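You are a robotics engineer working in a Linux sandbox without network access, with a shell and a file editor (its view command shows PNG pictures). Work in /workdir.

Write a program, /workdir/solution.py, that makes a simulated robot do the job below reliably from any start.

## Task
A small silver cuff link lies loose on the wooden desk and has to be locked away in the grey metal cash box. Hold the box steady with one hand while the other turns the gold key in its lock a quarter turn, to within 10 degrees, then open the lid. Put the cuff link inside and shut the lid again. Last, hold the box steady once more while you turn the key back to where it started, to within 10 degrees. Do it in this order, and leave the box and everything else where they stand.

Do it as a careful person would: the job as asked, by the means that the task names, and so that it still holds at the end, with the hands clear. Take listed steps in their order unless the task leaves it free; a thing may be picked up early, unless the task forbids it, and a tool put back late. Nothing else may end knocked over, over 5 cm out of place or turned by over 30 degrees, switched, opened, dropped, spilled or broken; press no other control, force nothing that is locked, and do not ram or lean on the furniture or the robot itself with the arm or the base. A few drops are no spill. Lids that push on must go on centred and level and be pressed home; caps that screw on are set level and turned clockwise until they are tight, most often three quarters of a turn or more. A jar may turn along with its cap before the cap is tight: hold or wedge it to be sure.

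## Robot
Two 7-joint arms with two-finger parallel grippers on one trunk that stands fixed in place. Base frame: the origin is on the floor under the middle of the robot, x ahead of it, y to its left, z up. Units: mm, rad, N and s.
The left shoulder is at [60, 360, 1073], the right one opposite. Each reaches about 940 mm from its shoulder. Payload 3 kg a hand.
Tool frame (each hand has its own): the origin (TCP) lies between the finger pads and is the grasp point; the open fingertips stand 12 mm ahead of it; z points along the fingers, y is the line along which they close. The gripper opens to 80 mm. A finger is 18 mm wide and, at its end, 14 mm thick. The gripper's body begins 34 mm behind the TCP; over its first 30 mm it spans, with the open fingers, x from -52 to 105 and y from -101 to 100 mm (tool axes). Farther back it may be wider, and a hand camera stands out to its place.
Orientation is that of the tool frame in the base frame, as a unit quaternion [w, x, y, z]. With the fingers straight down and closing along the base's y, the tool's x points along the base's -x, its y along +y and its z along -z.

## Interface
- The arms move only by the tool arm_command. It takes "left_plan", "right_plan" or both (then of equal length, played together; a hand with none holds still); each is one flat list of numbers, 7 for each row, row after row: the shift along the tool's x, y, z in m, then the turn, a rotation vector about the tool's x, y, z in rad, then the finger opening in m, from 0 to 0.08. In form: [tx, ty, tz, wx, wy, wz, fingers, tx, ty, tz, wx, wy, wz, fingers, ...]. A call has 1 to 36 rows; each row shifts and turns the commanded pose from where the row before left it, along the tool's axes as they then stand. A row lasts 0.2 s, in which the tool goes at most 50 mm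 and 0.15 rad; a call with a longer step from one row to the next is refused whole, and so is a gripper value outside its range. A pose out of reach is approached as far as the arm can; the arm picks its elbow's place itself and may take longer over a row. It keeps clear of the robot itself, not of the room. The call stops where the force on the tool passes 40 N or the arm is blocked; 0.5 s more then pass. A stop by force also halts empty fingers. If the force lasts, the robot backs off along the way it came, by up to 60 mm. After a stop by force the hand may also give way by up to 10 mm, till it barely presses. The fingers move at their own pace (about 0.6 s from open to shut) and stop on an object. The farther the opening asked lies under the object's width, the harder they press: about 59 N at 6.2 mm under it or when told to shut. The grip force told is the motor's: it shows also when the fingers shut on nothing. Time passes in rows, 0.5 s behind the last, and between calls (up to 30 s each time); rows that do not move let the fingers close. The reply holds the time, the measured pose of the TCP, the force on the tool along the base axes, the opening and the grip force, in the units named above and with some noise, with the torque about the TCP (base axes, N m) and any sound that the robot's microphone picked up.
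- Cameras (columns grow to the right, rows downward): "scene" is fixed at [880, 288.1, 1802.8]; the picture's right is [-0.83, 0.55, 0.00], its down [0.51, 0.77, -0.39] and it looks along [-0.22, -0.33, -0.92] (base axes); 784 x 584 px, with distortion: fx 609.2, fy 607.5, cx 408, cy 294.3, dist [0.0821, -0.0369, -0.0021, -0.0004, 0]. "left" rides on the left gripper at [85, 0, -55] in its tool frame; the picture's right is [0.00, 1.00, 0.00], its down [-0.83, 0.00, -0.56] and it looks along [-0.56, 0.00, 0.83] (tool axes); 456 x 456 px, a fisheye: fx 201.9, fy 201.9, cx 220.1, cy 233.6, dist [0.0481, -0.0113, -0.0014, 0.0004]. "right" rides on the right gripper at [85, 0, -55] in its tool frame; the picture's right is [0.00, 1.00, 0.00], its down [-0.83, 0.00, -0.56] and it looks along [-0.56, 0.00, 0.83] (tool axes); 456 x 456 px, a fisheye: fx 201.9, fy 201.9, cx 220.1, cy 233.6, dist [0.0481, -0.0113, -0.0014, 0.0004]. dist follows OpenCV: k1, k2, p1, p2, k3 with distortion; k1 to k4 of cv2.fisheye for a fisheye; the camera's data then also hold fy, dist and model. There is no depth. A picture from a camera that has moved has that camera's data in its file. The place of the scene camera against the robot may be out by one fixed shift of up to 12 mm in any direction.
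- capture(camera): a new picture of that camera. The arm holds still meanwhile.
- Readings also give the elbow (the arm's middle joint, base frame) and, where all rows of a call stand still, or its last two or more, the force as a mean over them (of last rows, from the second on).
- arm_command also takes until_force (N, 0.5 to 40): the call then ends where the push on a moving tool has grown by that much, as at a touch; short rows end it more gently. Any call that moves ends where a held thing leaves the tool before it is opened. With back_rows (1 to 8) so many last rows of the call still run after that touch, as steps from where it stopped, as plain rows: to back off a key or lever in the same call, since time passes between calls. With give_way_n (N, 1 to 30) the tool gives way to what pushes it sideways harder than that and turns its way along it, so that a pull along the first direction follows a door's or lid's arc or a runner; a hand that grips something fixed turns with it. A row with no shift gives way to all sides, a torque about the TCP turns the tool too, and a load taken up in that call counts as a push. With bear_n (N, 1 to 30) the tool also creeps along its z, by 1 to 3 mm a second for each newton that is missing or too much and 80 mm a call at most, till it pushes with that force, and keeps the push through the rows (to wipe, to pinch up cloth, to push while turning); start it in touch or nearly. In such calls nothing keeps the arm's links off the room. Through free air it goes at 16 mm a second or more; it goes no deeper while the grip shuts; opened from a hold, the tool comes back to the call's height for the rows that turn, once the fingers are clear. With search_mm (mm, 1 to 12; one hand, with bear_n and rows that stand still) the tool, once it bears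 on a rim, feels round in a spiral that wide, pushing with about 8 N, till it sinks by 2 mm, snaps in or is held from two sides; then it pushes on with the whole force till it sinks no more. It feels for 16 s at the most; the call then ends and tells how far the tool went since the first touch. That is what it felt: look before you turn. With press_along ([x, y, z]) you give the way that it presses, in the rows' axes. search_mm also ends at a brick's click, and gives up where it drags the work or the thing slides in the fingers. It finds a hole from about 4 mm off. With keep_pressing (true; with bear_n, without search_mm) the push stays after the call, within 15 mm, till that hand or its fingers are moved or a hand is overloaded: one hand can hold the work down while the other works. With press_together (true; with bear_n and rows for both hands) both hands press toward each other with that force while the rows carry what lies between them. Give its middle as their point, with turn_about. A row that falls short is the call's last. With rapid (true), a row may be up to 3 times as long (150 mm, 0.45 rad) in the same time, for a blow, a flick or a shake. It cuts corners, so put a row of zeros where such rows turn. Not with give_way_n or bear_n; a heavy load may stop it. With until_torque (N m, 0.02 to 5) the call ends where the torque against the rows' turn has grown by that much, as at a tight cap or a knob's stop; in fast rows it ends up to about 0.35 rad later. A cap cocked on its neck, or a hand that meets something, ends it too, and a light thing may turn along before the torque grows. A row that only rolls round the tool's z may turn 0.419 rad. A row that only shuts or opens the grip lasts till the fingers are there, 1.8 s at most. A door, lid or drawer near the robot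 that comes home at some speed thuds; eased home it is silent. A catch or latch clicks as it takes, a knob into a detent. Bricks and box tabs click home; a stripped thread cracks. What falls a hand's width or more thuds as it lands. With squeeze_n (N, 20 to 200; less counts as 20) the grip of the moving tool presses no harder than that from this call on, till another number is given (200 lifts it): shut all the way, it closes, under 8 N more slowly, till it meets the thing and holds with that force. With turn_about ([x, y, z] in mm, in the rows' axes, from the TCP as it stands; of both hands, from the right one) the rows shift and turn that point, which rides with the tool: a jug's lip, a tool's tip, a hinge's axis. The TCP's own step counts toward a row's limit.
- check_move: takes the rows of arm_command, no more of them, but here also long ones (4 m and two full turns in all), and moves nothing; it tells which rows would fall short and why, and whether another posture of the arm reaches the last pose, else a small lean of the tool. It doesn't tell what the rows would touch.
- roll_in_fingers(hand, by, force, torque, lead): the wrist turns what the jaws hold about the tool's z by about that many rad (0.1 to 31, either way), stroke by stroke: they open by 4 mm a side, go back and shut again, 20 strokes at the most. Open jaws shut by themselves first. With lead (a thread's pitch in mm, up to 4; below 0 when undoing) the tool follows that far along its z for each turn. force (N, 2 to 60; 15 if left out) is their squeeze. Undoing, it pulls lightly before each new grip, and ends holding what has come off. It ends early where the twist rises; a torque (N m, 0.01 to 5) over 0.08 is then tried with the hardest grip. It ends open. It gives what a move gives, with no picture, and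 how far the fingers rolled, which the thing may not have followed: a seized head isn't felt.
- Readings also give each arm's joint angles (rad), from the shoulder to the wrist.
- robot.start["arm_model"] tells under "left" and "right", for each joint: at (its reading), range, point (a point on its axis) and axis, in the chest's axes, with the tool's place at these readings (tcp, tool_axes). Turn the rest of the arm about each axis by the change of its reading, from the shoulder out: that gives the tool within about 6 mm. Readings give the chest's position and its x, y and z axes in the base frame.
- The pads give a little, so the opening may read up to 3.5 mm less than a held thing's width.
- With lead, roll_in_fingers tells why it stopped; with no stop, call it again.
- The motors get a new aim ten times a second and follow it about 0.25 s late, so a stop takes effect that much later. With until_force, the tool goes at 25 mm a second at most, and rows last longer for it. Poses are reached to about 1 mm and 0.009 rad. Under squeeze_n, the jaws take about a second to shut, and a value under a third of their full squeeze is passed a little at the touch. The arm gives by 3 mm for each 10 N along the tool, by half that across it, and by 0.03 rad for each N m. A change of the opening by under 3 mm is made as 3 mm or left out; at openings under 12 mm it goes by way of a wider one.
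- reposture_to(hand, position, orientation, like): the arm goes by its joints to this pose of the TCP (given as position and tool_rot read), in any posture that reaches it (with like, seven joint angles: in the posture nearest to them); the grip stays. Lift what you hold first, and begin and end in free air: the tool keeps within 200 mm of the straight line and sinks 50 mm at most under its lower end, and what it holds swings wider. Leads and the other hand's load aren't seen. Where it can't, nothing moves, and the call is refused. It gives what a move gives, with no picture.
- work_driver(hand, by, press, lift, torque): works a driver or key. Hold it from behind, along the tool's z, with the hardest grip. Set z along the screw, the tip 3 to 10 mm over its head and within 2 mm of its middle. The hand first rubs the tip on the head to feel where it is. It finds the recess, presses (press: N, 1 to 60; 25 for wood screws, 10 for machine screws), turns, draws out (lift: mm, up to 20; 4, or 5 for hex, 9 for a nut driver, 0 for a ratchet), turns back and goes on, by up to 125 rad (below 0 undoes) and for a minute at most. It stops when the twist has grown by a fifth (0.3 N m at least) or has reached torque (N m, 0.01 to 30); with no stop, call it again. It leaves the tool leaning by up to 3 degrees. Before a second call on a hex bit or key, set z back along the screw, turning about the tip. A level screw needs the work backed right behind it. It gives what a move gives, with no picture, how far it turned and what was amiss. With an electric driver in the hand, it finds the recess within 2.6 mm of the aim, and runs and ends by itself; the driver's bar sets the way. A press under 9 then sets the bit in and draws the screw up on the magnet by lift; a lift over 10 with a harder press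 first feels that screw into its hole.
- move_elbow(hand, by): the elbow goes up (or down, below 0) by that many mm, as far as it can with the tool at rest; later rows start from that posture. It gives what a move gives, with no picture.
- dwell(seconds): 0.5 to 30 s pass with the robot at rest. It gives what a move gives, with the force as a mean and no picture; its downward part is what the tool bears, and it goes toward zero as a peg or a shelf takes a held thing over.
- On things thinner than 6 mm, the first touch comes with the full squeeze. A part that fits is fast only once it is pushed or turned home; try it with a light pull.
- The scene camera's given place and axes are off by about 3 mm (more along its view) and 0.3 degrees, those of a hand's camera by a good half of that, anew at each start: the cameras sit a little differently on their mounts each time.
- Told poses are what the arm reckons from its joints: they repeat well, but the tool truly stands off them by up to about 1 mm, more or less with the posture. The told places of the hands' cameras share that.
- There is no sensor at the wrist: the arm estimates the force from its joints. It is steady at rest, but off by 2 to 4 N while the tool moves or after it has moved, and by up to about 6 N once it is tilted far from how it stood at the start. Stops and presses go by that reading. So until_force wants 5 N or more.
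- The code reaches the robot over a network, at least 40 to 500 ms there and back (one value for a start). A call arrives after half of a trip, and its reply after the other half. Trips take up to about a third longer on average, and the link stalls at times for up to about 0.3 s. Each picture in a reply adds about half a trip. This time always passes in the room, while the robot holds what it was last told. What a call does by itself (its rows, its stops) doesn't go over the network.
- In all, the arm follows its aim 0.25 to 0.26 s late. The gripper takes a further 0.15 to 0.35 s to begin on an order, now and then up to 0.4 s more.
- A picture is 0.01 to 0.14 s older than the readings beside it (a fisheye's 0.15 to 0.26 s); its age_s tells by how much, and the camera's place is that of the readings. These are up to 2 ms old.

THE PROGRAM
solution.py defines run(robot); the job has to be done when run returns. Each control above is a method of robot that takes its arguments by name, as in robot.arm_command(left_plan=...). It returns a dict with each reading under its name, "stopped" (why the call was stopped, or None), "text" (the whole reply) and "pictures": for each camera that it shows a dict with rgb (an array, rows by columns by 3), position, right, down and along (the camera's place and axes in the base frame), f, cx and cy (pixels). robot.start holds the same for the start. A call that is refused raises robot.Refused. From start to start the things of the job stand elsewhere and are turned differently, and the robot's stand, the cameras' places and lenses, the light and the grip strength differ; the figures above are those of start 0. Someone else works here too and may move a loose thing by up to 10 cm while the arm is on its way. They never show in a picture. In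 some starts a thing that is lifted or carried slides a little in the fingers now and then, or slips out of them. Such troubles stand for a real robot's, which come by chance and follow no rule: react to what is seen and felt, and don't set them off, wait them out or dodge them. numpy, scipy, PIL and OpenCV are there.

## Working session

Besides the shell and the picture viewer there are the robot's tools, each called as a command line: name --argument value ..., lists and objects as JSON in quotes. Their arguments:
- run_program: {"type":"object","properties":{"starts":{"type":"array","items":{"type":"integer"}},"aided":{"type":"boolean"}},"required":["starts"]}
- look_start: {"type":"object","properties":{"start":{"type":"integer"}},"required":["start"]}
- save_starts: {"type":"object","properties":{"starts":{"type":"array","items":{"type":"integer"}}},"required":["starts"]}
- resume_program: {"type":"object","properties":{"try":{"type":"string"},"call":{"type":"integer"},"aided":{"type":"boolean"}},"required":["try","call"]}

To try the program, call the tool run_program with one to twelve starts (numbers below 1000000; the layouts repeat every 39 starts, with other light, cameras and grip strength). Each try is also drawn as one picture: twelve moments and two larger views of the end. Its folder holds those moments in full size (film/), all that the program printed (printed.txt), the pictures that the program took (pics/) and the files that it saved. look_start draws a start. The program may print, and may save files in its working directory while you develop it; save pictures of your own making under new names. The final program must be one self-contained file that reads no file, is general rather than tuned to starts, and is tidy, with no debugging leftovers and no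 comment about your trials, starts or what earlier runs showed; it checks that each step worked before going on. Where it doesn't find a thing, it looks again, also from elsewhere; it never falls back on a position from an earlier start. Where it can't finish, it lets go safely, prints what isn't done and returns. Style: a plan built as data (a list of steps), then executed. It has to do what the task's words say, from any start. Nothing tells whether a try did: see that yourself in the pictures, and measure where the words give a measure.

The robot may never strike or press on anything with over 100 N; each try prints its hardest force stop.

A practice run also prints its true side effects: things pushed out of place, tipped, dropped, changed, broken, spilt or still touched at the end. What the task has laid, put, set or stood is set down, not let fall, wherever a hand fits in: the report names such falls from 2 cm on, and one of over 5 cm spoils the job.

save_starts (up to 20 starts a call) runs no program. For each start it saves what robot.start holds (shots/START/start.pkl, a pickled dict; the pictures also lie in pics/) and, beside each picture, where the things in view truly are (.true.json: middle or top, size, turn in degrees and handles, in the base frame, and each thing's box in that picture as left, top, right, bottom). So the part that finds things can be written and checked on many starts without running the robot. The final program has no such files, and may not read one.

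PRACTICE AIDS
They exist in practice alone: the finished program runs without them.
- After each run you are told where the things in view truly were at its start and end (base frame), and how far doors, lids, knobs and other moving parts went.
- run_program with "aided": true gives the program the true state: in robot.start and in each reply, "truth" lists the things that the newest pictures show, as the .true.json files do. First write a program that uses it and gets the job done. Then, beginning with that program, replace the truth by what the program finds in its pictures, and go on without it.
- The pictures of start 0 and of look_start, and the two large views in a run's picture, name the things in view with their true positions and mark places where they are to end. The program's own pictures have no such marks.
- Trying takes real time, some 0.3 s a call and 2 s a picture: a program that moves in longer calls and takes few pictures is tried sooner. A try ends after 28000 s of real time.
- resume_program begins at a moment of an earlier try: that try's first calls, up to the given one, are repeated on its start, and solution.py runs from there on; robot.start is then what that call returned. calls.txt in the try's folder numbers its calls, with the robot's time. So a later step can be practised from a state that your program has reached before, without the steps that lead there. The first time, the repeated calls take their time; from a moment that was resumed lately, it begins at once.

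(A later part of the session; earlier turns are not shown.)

View /workdir/v/a.png

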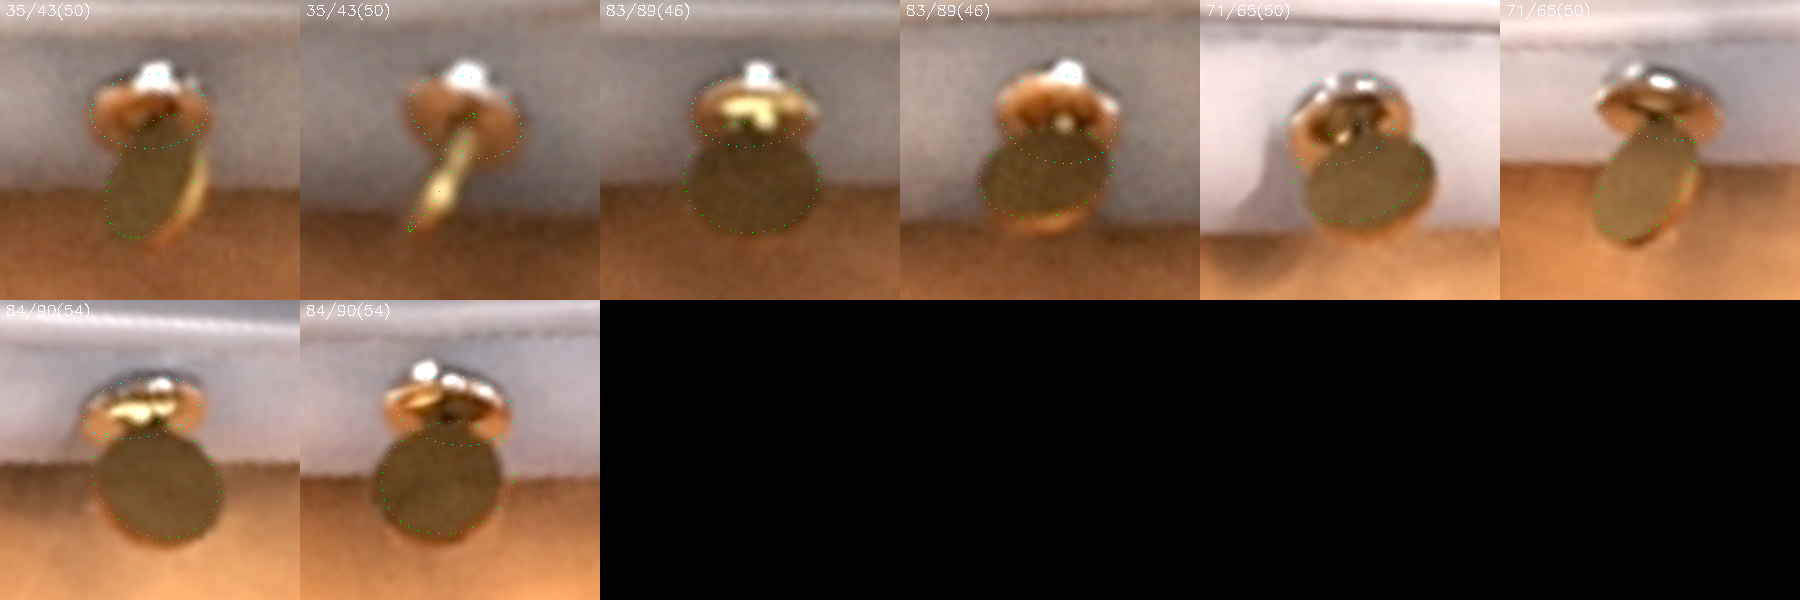

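```bash
cd /workdir; ls; wc -l src/*
```

```text
aid.py
base.py
build.py
cam.py
dev.py
emb.py
embed.py
log.py
m1.py
m2.py
m3.py
m4.py
p_fric.py
p_key.py
p_r.py
p_see.py
p_x.py
pics
proto.py
runs
shots
solution.py
src
src_bak1
src_bak2
start0
t_box.py
t_cal.py
t_feat.py
t_h.py
t_key.py
t_keyv.py
t_kv2.py
t_lid.py
t_lidv.py
t_link.py
t_p.py
t_reach.py
t_route.py
t_route2.py
t_st.py
t_tmp.py
t_x.py
tbl.py
trueroom.py
v
v_key.py
v_l2.py
v_link.py
v_rect.py
v_show.py
v_tip.py
   88 src/a_geom.py
  166 src/b_robot.py
  191 src/c_box.py
   74 src/d_hands.py
  314 src/e_plan.py
  121 src/f_eyes.py
   77 src/g_room.py
  163 src/h_find.py
  452 src/i_job.py
 1646 total
```

```bash
cd /workdir; cat src/a_geom.py src/b_robot.py src/c_box.py
```

```text
import collections
import functools
import itertools

import cv2
import numpy as np
from scipy import ndimage
from scipy.spatial.transform import Rotation

HANDS = ("left", "right")
OTHER = dict(zip(HANDS, HANDS[::-1]))
EX, EY, EZ = np.eye(3)


# ---------------------------------------------------------------- geometry

def unit(v):
    v = np.asarray(v, float)
    return v / np.linalg.norm(v, axis=-1, keepdims=True)


def turn(axis, degrees):
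    """Rotation matrix about an axis, or several for several angles."""
    return Rotation.from_rotvec(np.multiply.outer(np.radians(degrees), unit(axis))).as_matrix()


def pose(position=(0, 0, 0), axes=np.eye(3)):
    """A 4 x 4 pose, or an array of them."""
    out = np.zeros((*np.broadcast_shapes(np.shape(position)[:-1], axes.shape[:-2]), 4, 4))
    out[..., :3, :3], out[..., :3, 3], out[..., 3, 3] = axes, position, 1
    return out


def pointing(z, x):
    """Axes with the given z, and with x as near to the given one as may be."""
    z = unit(z)
    x = unit(x - z * np.dot(x, z))
    return np.column_stack([x, np.cross(z, x), z])


def shifted(frame, by):
    return pose(frame[..., :3, 3] + by, frame[..., :3, :3])


def carry(frame, points):
    """Points of a frame, told in its parent's axes."""
    return np.asarray(points, float) @ frame[:3, :3].T + frame[:3, 3]


def inverse(frame):
    return pose(-frame[:3, :3].T @ frame[:3, 3], frame[:3, :3].T)


def between(a, b, step, radians):
    """Poses from a (left out) to b, at most a step and an angle apart."""
    shift = b[:3, 3] - a[:3, 3]
    spin = Rotation.from_matrix(a[:3, :3].T @ b[:3, :3]).as_rotvec()
    n = max(1, int(np.ceil(max(np.linalg.norm(shift) / step, np.linalg.norm(spin) / radians))))
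    return [pose(a[:3, 3] + shift * k, a[:3, :3] @ Rotation.from_rotvec(spin * k).as_matrix())
            for k in np.arange(1, n + 1) / n]


def along(poses, step, radians):
    """The same for a whole path."""
    return [p for a, b in zip(poses, poses[1:]) for p in between(a, b, step, radians)]


def block(frame, low, high, rounding=0.0):
    """A solid: a cuboid with rounded edges, between two corners given in a frame."""
    low, high = np.asarray(low, float), np.asarray(high, float)
    return carry(frame, (low + high) / 2), frame[:3, :3], (high - low) / 2 - rounding, rounding


def ball(centre, radius):
    return np.asarray(centre, float), np.eye(3), np.zeros(3), radius


def distance(points, solids):
    """Signed distance from each point to the nearest solid."""
    points = np.asarray(points, np.float32)
    flat = points.reshape(-1, 3).T
    best = np.full(flat.shape[1], 1e4, np.float32)
    for centre, axes, half, rounding in solids:
        d = np.abs(np.float32(axes.T) @ flat - np.float32(axes.T @ centre)[:, None]) - np.float32(half)[:, None]
        inside = np.minimum(d.max(0), 0)
        np.maximum(d, 0, out=d)
        np.minimum(best, np.sqrt((d * d).sum(0)) + inside - np.float32(rounding), out=best)
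    return best.reshape(points.shape[:-1])


# ---------------------------------------------------------------- the robot's body

FINGER_TIP = 12.0       # the fingers end this far ahead of the TCP
FINGER_THICK = 14.0
FINGER_WIDE = 18.0
WIDE_OPEN = 80.0
LENS = np.array([85.0, 0.0, -55.0])
LENS_AXES = np.array([[0, 1, 0], [-0.827, 0, -0.562], [-0.562, 0, 0.827]]).T


def outline(corners, step):
    """Points along a closed polygon."""
    corners = np.asarray(corners, float)
    return np.vstack([np.linspace(a, b, int(np.linalg.norm(b - a) / step) + 1, endpoint=False)
                      for a, b in zip(corners, np.roll(corners, -1, 0))])


def ring(x0, x1, y0, y1, z, step):
    return outline([(x0, y0, z), (x1, y0, z), (x1, y1, z), (x0, y1, z)], step)


PALM = np.vstack([
    ring(-17, 17, -94, 94, -34, 14), ring(-20, 20, -101, 101, -44, 20), ring(-26, 26, -102, 102, -62, 30),
    ring(-32, 32, -104, 104, -85, 30), ring(-28, 28, -104, 104, -118, 45),
    ring(-52, -27, -17, 17, -43, 14), ring(-52, -27, -17, 17, -78, 26),
    outline([(92, -18, -45), (106, -18, -57), (106, 18, -57), (92, 18, -45)], 14),
    ring(72, 94, -18, 18, -76, 25), [(73, -18, -56), (73, 18, -56), (55, 0, -74)]])
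FINGER = np.vstack([ring(-9, 9, 0, 14, 12, 5), ring(-9, 9, 0, 14, 4, 10), ring(-9, 9, 0, 14, -4, 10),
                    ring(-10, 10, 12, 20, -13, 11), ring(-11, 11, 10, 26, -22, 12)])


def finger_points(opening):
    one = FINGER + EY * opening / 2
    return np.vstack([one, one * [1, -1, 1]])


def hand_points(opening):
    return np.vstack([finger_points(opening), PALM])


WRIST, WRIST_RADIUS = np.array([(0, 0, -140), (0, 0, -185), (0, 0, -220), (0, 0, -248)], float), 52
HULL = np.vstack([finger_points(0)[::3], finger_points(WIDE_OPEN)[::3], PALM[::2]])


def hand_solids(tool, opening):
    wide = opening / 2 + 26
    return [block(tool, (-11, -wide, -34), (11, wide, 12)), block(tool, (-32, -104, -118), (32, 104, -34), 8),
            block(tool, (-52, -18, -90), (106, 18, -43))]


class Arm:
    """Kinematics of one arm, for many postures at once."""

    STRAIGHT = 0.55     # the elbow is kept bent by at least this much
    EASY = np.array([0.3, 0.5, 0.0, 1.5, 0.0, 0.9, -0.8])
    STIFF = np.array([0.5, 0.3, 1.0, 0.0, 0.6, 0.3, 0.05])
    SWEEP = np.array([1, 1, 1, 1, 0.6, 0.6, 0.3])      # how far the hand moves with each joint, roughly
    RADII = np.array([80, 78, 68, 62, 58, 56, 58, 58, 50, 50, 50, 46, 30])

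    def __init__(self, start, hand):
        model = start["arm_model"][hand]
        chest = pose(start["chest position"], np.array(start["chest axes"], float).T)
        self.at = np.array(model["at"], float)
        self.axes = unit(np.array(model["axis"], float) @ chest[:3, :3].T)
        self.points = carry(chest, model["point"])
        self.tool = chest @ pose(model["tcp"], np.array(model["tool_axes"], float).T)
        self.low, self.high = np.array(model["range"], float).T
        self.low[3] = self.STRAIGHT
        self.shoulder = self.points[0]
        elbow, wrist = self.points[3], self.points[4]
        forearm = unit(self.axes[4] * np.sign(self.axes[4] @ (wrist - elbow)))
        side = -1 if hand == "left" else 1
        cheek = side * self.axes[5]
        # balls that cover the arm: (the joint that carries the ball, its centre)
        self.balls = [(2, (self.points[2] + self.shoulder) / 2), (3, elbow), (3, wrist - 330 * forearm),
                      (4, wrist - 240 * forearm), (4, wrist - 160 * forearm + 45 * cheek),
                      (4, wrist - 80 * forearm + 75 * cheek), (4, wrist + 75 * cheek), (5, wrist)]
        self.balls += [(6, centre) for centre in carry(self.tool, WRIST)]
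        self.balls += [(6, carry(self.tool, (-48, -48 * side, -130)))]

    def chain(self, q):
        """Each joint's motion from the model's posture: rotations and shifts, summed from the shoulder out."""
        spin, shift, out = np.eye(3), np.zeros(3), []
        for i, angle in enumerate((q - self.at).T):
            k = np.cross(np.eye(3), self.axes[i])
            r = np.eye(3) + np.sin(angle)[:, None, None] * k + (1 - np.cos(angle))[:, None, None] * (k @ k)
            shift = shift + (spin @ (self.points[i] - r @ self.points[i])[..., None])[..., 0]
            spin = spin @ r
            out.append((spin, shift))
        return out

    def forward(self, q):
        """Tool positions, tool axes and Jacobians (m and rad)."""
        chain = self.chain(q)
        spin, shift = chain[-1]
        tcp = spin @ self.tool[:3, 3] + shift
        axes = np.stack([s @ a for (s, _), a in zip(chain, self.axes)], 1)
        points = np.stack([s @ p + t for (s, t), p in zip(chain, self.points)], 1)
        jacobian = np.concatenate([np.cross(axes, (tcp[:, None] - points) / 1000), axes], 2)
        return tcp, spin @ self.tool[:3, :3], jacobian.transpose(0, 2, 1)

    def tool_at(self, q):
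        tcp, axes, _ = self.forward(q[None])
        return pose(tcp[0], axes[0])

    def centres(self, q):
        chain = self.chain(q)
        return np.stack([chain[j][0] @ p + chain[j][1] for j, p in self.balls], 1)

    def solids(self, q, tool, opening):
        return [ball(c, r) for c, r in zip(self.centres(np.array([q]))[0], self.RADII)] + hand_solids(tool, opening)

    def descend(self, goals, q, rounds, ease):
        """Damped least squares toward the goals; returns the postures and whether each got there."""
        low, high = self.low + 0.06, self.high - 0.06
        weight = np.array([1, 1, 1, 0.3, 0.3, 0.3])
        for i in range(rounds + 1):
            tcp, axes, jacobian = self.forward(q)
            spin = Rotation.from_matrix(goals[:, :3, :3] @ axes.transpose(0, 2, 1)).as_rotvec()
            error = np.hstack([(goals[:, :3, 3] - tcp) / 1000, spin]) * weight
            if i == rounds:
                return q, np.linalg.norm(error, axis=1) < 1e-3
            jacobian = jacobian * weight[:, None]
            push = (jacobian.transpose(0, 2, 1) @ error[..., None])[..., 0]
            free = ~(((q <= low) & (push < 0)) | ((q >= high) & (push > 0)))
            jacobian = jacobian * free[:, None, :]
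            pull = self.STIFF * (self.EASY - q) + 3 * (np.clip(q, low + 0.4, high - 0.4) - q)
            pull = pull * free * (ease if i < rounds - 6 else 0)
            error = error - (jacobian @ pull[..., None])[..., 0]
            gram = jacobian @ jacobian.transpose(0, 2, 1) + 1e-4 * np.eye(6)
            step = pull + (jacobian.transpose(0, 2, 1) @ np.linalg.solve(gram, error[..., None]))[..., 0]
            q = np.clip(q + step / np.maximum(1, np.abs(step).max(1, keepdims=True) / 0.4), low, high)

    def strain(self, q):
        """How awkward postures are: far from the easy one, near a joint's end, or with elbow or wrist straight."""
        room = np.minimum(q - self.low, self.high - q)
        room[..., 5] = np.minimum(room[..., 5], np.abs(q[..., 5]))
        return 0.1 * (self.STIFF * (q - self.EASY) ** 2).sum(-1) + 10 * (np.maximum(0.4 - room, 0) ** 2).sum(-1)

    def in_reach(self, goals):
        """A quick test that rules out poses whose wrist would be too far from the shoulder."""
        centre = carry(inverse(self.tool), self.points[4])
        offset = self.shoulder - goals[..., :3, 3] - goals[..., :3, 2] * centre[2]
        axial = (offset * goals[..., :3, 2]).sum(-1)
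        radial = np.sqrt(np.maximum((offset ** 2).sum(-1) - axial ** 2, 0)) - np.hypot(*centre[:2])
        longest = np.linalg.norm(np.diff(self.points[[0, 3, 4]], axis=0), axis=1).sum()
        return np.hypot(axial, radial) < longest - 2

    def solve(self, goals):
        """The easiest posture for each goal, and whether there is one."""
        seeds = np.tile(self.EASY, (3, 1))
        seeds[:, 6] += [-2.0, 0.0, 2.0]
        q, ok = self.descend(np.repeat(goals, 3, 0), np.tile(seeds, (len(goals), 1)), 30, 0.2)
        pick = np.where(ok, self.strain(q), np.inf).reshape(-1, 3).argmin(1) + 3 * np.arange(len(goals))
        return q[pick], ok[pick]

    def follow(self, paths, q):
        """Postures along paths (path, pose) when each begins in posture q, and whether the whole path is reached."""
        out, good = [], np.ones(len(paths), bool)
        for k in range(paths.shape[1]):
            q, ok = self.descend(paths[:, k], q, 10, 0.1)
            out.append(q)
            good &= ok
        return np.stack(out, 1), good


# ---------------------------------------------------------------- the cash box
# Box frame: the origin is on the desk under the box's middle, x points out of the front, z up.

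FRONT, SIDE, RIM, TOP = 81.0, 125.0, 53.0, 83.5
HINGE = np.array([-88.0, 0.0, 54.0])
TAB_LOW, TAB_HIGH = np.array([FRONT, -35.0, 56.0]), np.array([90.0, 35.0, 65.0])
BAR_HALF, BAR_LONG, BAR_TOP = 4.0, 54.0, 92.0
KEY = np.array([98.0, 0.0, 33.0])       # the middle of the key's round bow
BOW, BOW_THICK = 11.0, 2.7
LID_FALLS, LID_LEANS, LID_STOP = 70.0, 92.0, 105.0      # by its weight it falls shut, or leans back on its stop
WALL = 4.5
HALF_TURN = pose(axes=turn(EZ, 180))


def lid_frame(angle):
    """The lid in the box frame."""
    axes = turn(-EY, angle)
    return pose(HINGE - axes @ HINGE, axes)


def key_way(angle):
    """The direction from the key's axis, by the angle from upright in the unlocking sense."""
    angle = np.radians(angle)
    return np.stack([0 * angle, np.sin(angle), np.cos(angle)], -1)


def body_solids(box):
    return [block(box, (-FRONT, -SIDE, -10), (FRONT, SIDE, RIM), 3), block(box, (FRONT, -10, 23), (85, 10, 43))]


def lid_solids(box, angle):
    lid = box @ lid_frame(angle)
    return [block(lid, (-FRONT, -SIDE, RIM + 1), (FRONT, SIDE, TOP), 5), block(lid, TAB_LOW, TAB_HIGH),
            block(lid, (-BAR_HALF, -BAR_LONG, TOP - 5), (BAR_HALF, BAR_LONG, BAR_TOP), 3)]


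def box_solids(box, angle=0.0):
    return body_solids(box) + lid_solids(box, angle) + [ball(carry(box, KEY), BOW)]


def desk_solid(box):
    return block(box, (-2000, -2000, -500), (2000, 2000, 0))


# There is no room above the desk to roll a hand through a quarter turn, so the key is turned in strokes:
# a pinch that rolls as far as it can, or a flat side of one finger pressed on the rim of the bow.
# A stroke has tool poses in the box frame, the key's angle after it, and for a press the way that it pushes.

Stroke = collections.namedtuple("Stroke", "kinds path cost end rolls push")

PINCH_OPEN = 34.0
FINGER_FACES = [("end", EZ, (0, 47, 12)), ("back", EY, (0, 54, 6)), ("pad", -EY, (0, 40, 6)),
                ("flank", EX, (9, 47, 6)), ("flank", -EX, (-9, 47, 6))]       # name, normal and middle


def pinch_tool(roll, lean, flip, back=0.0):
    """The tool with its pads at the key's bow: rolled about the key's axis and leaning away from the box."""
    axes = turn(-EX, roll) @ turn(EY, lean) @ pointing(-EZ, flip * EX)
    return pose(KEY + 3 * EX - (4 + back) * axes[:, 2], axes)


def pinch_strokes(angle, goal):
    """Pinches that bring the key on. The jaws hold the bow by its rim, or they turn it flat between them."""
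    sense, rolls, found = np.sign(goal - angle), range(-40, 41, 5), []
    for lean, flip in itertools.product(range(10, 61, 5), (-1, 1)):
        at = {roll: (pinch_tool(roll, lean, flip), pinch_tool(roll, lean, flip, 45)) for roll in rolls}
        for first, last in itertools.product(rolls, rolls):
            span, skew = sense * (last - first), (sense * (angle - first) - 85) % 180 + 85
            end = angle + sense * (span + (180 - skew) * (skew >= 135))
            slips = skew < 112 and skew - span < 78
            if span < 0 or skew > 186 or slips or sense * (end - angle) < 8 or (span and sense * (end - goal) > 10):
                continue
            cost = max(115 - skew, 0) / 7 + 0.5 if skew < 135 else (180 - skew) / 120
            found.append(Stroke(["rim" if skew < 135 else "flat"], [*at[first][::-1], *at[last]], cost, end,
                                (first, last, lean, flip), None))
    return found


def rim_point(angle, push):
    """The point of the bow that a flat face meets first."""
    normal = key_way(angle + 90)
    return KEY - BOW * unit(push - normal * (push @ normal)) - BOW_THICK / 2 * normal * np.sign(push @ normal)


def press_strokes(angle, goal, thorough):
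    """Presses that bring the key on: the bow turns until it lies nearly flat on the finger.

    The thorough choice has finer steps, and also presses that turn only an easy key.
    """
    sense, found = np.sign(goal - angle), []
    aheads = (15, *range(18, 61, 3)) if thorough else (20, 25, 30, 35, 42, 50)
    tilts = (-16, -8, 0, 6, 13, 20, 28) if thorough else (-6, 0, 4, 8, 13)
    for ahead, side, tilt in itertools.product(aheads, (90, 270), tilts):
        push = key_way(angle + sense * ahead + side) * np.cos(np.radians(tilt)) - EX * np.sin(np.radians(tilt))
        begin = rim_point(angle, push) + max(4.5 - abs(tilt) / 6, 2) * unit(EX - push * push[0])
        lever = abs(np.cross(rim_point(angle, push) - KEY, push)[0])
        cost = 1 + ((10 - lever) / 1.8) ** 2 + 1.5 * np.hypot(*push[:2]) ** 2 + 5 * max(push[2], 0)
        spins = turn(push, np.arange(0, 360, 5 if thorough else 10)) @ pointing(push, EX)
        for (face, normal, middle), mirror in itertools.product(FINGER_FACES[:5 if thorough else 3], (1, -1)):
            axes = spins @ pointing(normal * [1, mirror, 1], np.roll(normal, 1)).T
            axes = axes[axes[:, 2, 2] < -0.1]
            touch = pose(begin - axes @ np.multiply(middle, [1, mirror, 1]), axes)
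            near, pressed = shifted(touch, -5 * push), shifted(touch, ((KEY - begin) @ push + 1) * push)
            away = near @ pose(-45 * EZ)
            kinds = [(face, side), *(limit for limit in (25, 35, 50) if ahead > limit)]
            found += [Stroke(kinds, path, cost, angle + sense * (ahead - 9 - abs(tilt) / 12), None, push)
                      for path in np.stack([away, near, pressed, away], 1)]
    return found


# The lid is swung by its handle, with the hand turning along, or by the two ends of its tab, which can pivot
# between the pads. Short of where it would tip back, it can also rest by its tab on one fingertip.
# A swing has a tool pose for each of the lid's angles and, for a grip, the width of what is held and the squeeze.

Swing = collections.namedtuple("Swing", "path cost angles width squeeze")

HANDLE_OPEN = 36.0


def handle_swings(widest):
    angles, found = np.linspace(0, min(widest, LID_LEANS), 8), []
    for y, tilt, flip in itertools.product((-32, 0, 32), range(-50, 51, 10), (-1, 1)):
        axes = turn(EX, tilt) @ pointing(-EZ, flip * EY)
        grip = pose((0, y - 8 * axes[1, 2], TOP + 1 - (finger_points(0) @ axes[2]).min()), axes)
        path = [lid_frame(angle) @ grip for angle in angles]
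        found.append(Swing([path[0] @ pose(-45 * EZ), *path, path[-1] @ pose(-50 * (widest == LID_STOP) * EZ)],
                           (tilt / 45) ** 2, angles, 2 * BAR_HALF, 200))
    return found


def tab_swings(widest):
    """The pivot lies near that corner of the pads which would else run into the lid's front."""
    angles, found = np.linspace(0, min(widest, LID_STOP - 1), 10), []
    for first, last, flip in itertools.product(range(5, 66, 10), range(-85, 46, 10), (-1, 1)):
        turns = np.array([turn(-EY, pitch) @ pointing(-EX, flip * EZ) for pitch in np.linspace(first, last, len(angles))])
        pivots = np.array([(x, 0, FINGER_TIP - 3.5) for x in range(-6, 7)])
        reaches = [-((FINGER - pivot) @ turns[:, 0].T).min() for pivot in pivots]
        pivot, reach = pivots[np.argmin(reaches)], min(reaches)
        if reach < 7:
            middle = np.array([FRONT + 0.5 + max(reach, 4.5), 0, (TAB_LOW[2] + TAB_HIGH[2]) / 2])
            path = [lid_frame(angle) @ pose(middle - axes @ pivot, axes) for angle, axes in zip(angles, turns)]
            away = shifted(path[-1], 40 * (widest == LID_STOP) * lid_frame(widest)[:3, 0])
            cost = 0.7 + max(reach - 4.5, 0) + ((first - last) / 70) ** 2
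            found.append(Swing([path[0] @ pose(-45 * EZ), *path, away], cost, angles, 2 * TAB_HIGH[1], 25))
    return found


def hook_swings(widest):
    """The lower finger of the open hand reaches under the tab, beside the key, as far as the lid's front."""
    angles, found = np.linspace(-1.5, widest, 9), []
    for side, first, last, slant, flip in itertools.product(
            (-1, 1), (18, 28, 40), (-45, -25, -5, 15), range(-45, 46, 15), (-1, 1)):
        path = []
        for angle in angles:
            pitch, aside = (np.interp(angle, (6, widest), ends) for ends in ((first, last), (slant / 2, slant)))
            axes = turn(-EY, pitch) @ turn(EZ, aside) @ pointing(-EX, flip * EY)
            pad = np.array([(x, -np.sign(axes[2, 1]) * WIDE_OPEN / 2, FINGER_TIP) for x in (-9, 9)]) @ axes.T
            under = np.array([FRONT + 1, 22 * side, TAB_LOW[2] - 8 * np.tan(np.radians(max(pitch, 0)))])
            path.append(lid_frame(angle) @ pose(under - (pad[:, 0].min(), pad[:, 1].mean(), pad[:, 2].min()), axes))
        cost = 3 + (slant / 40) ** 2 + ((first - 25) / 30) ** 2 + (last / 45) ** 2
        found.append(Swing([path[0] @ pose(-45 * EZ), *path, path[-1]], cost, angles, None, None))
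    return found


# ---------------------------------------------------------------- the cuff link

LINK_GRIP = 20.0        # the TCP's height over the surface on which the link stands
LINK_OPEN, LINK_FREE = 46.0, 30.0


def downward_axes(headings, tilts):
    """Tool axes that point down: all headings, upright and tilted to every side."""
    leans = [np.eye(3)] + [turn(turn(EZ, side) @ EX, tilt) for tilt in tilts for side in range(0, 360, 45)]
    return np.array([lean @ turn(EZ, heading) @ pointing(-EZ, EX) for lean in leans for heading in headings])


@functools.cache
def link_places():
    """Paths in the box frame that set the link down inside, and their costs."""
    points, paths, costs = hand_points(LINK_FREE), [], []
    spots = np.array([(x, y, WALL + LINK_GRIP) for x in (-40, -20, 0, 25, 48, 58) for y in (-92, -65, -30, 0, 30, 65, 92)])
    for axes in downward_axes(range(0, 360, 15), (12, 24, 34, 45)):
        cloud = points @ axes.T + spots[:, None]
        inside = (np.abs(cloud[..., :2]) < [FRONT - 9, SIDE - 9]).all(2)
        for spot, lift in zip(spots, (np.where(inside, WALL + 2, RIM + 3) - cloud[..., 2]).max(1).clip(0)):
            if lift < 17:
                paths.append([pose(spot + 70 * EZ, axes), pose(spot + lift * EZ, axes)])
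                costs.append((lift / 7) ** 2 + lift / 6 + 6 * (1 + axes[2, 2]) + (spot[0] / 70) ** 2 + (spot[1] / 130) ** 2)
    return np.array(paths), np.array(costs)
```

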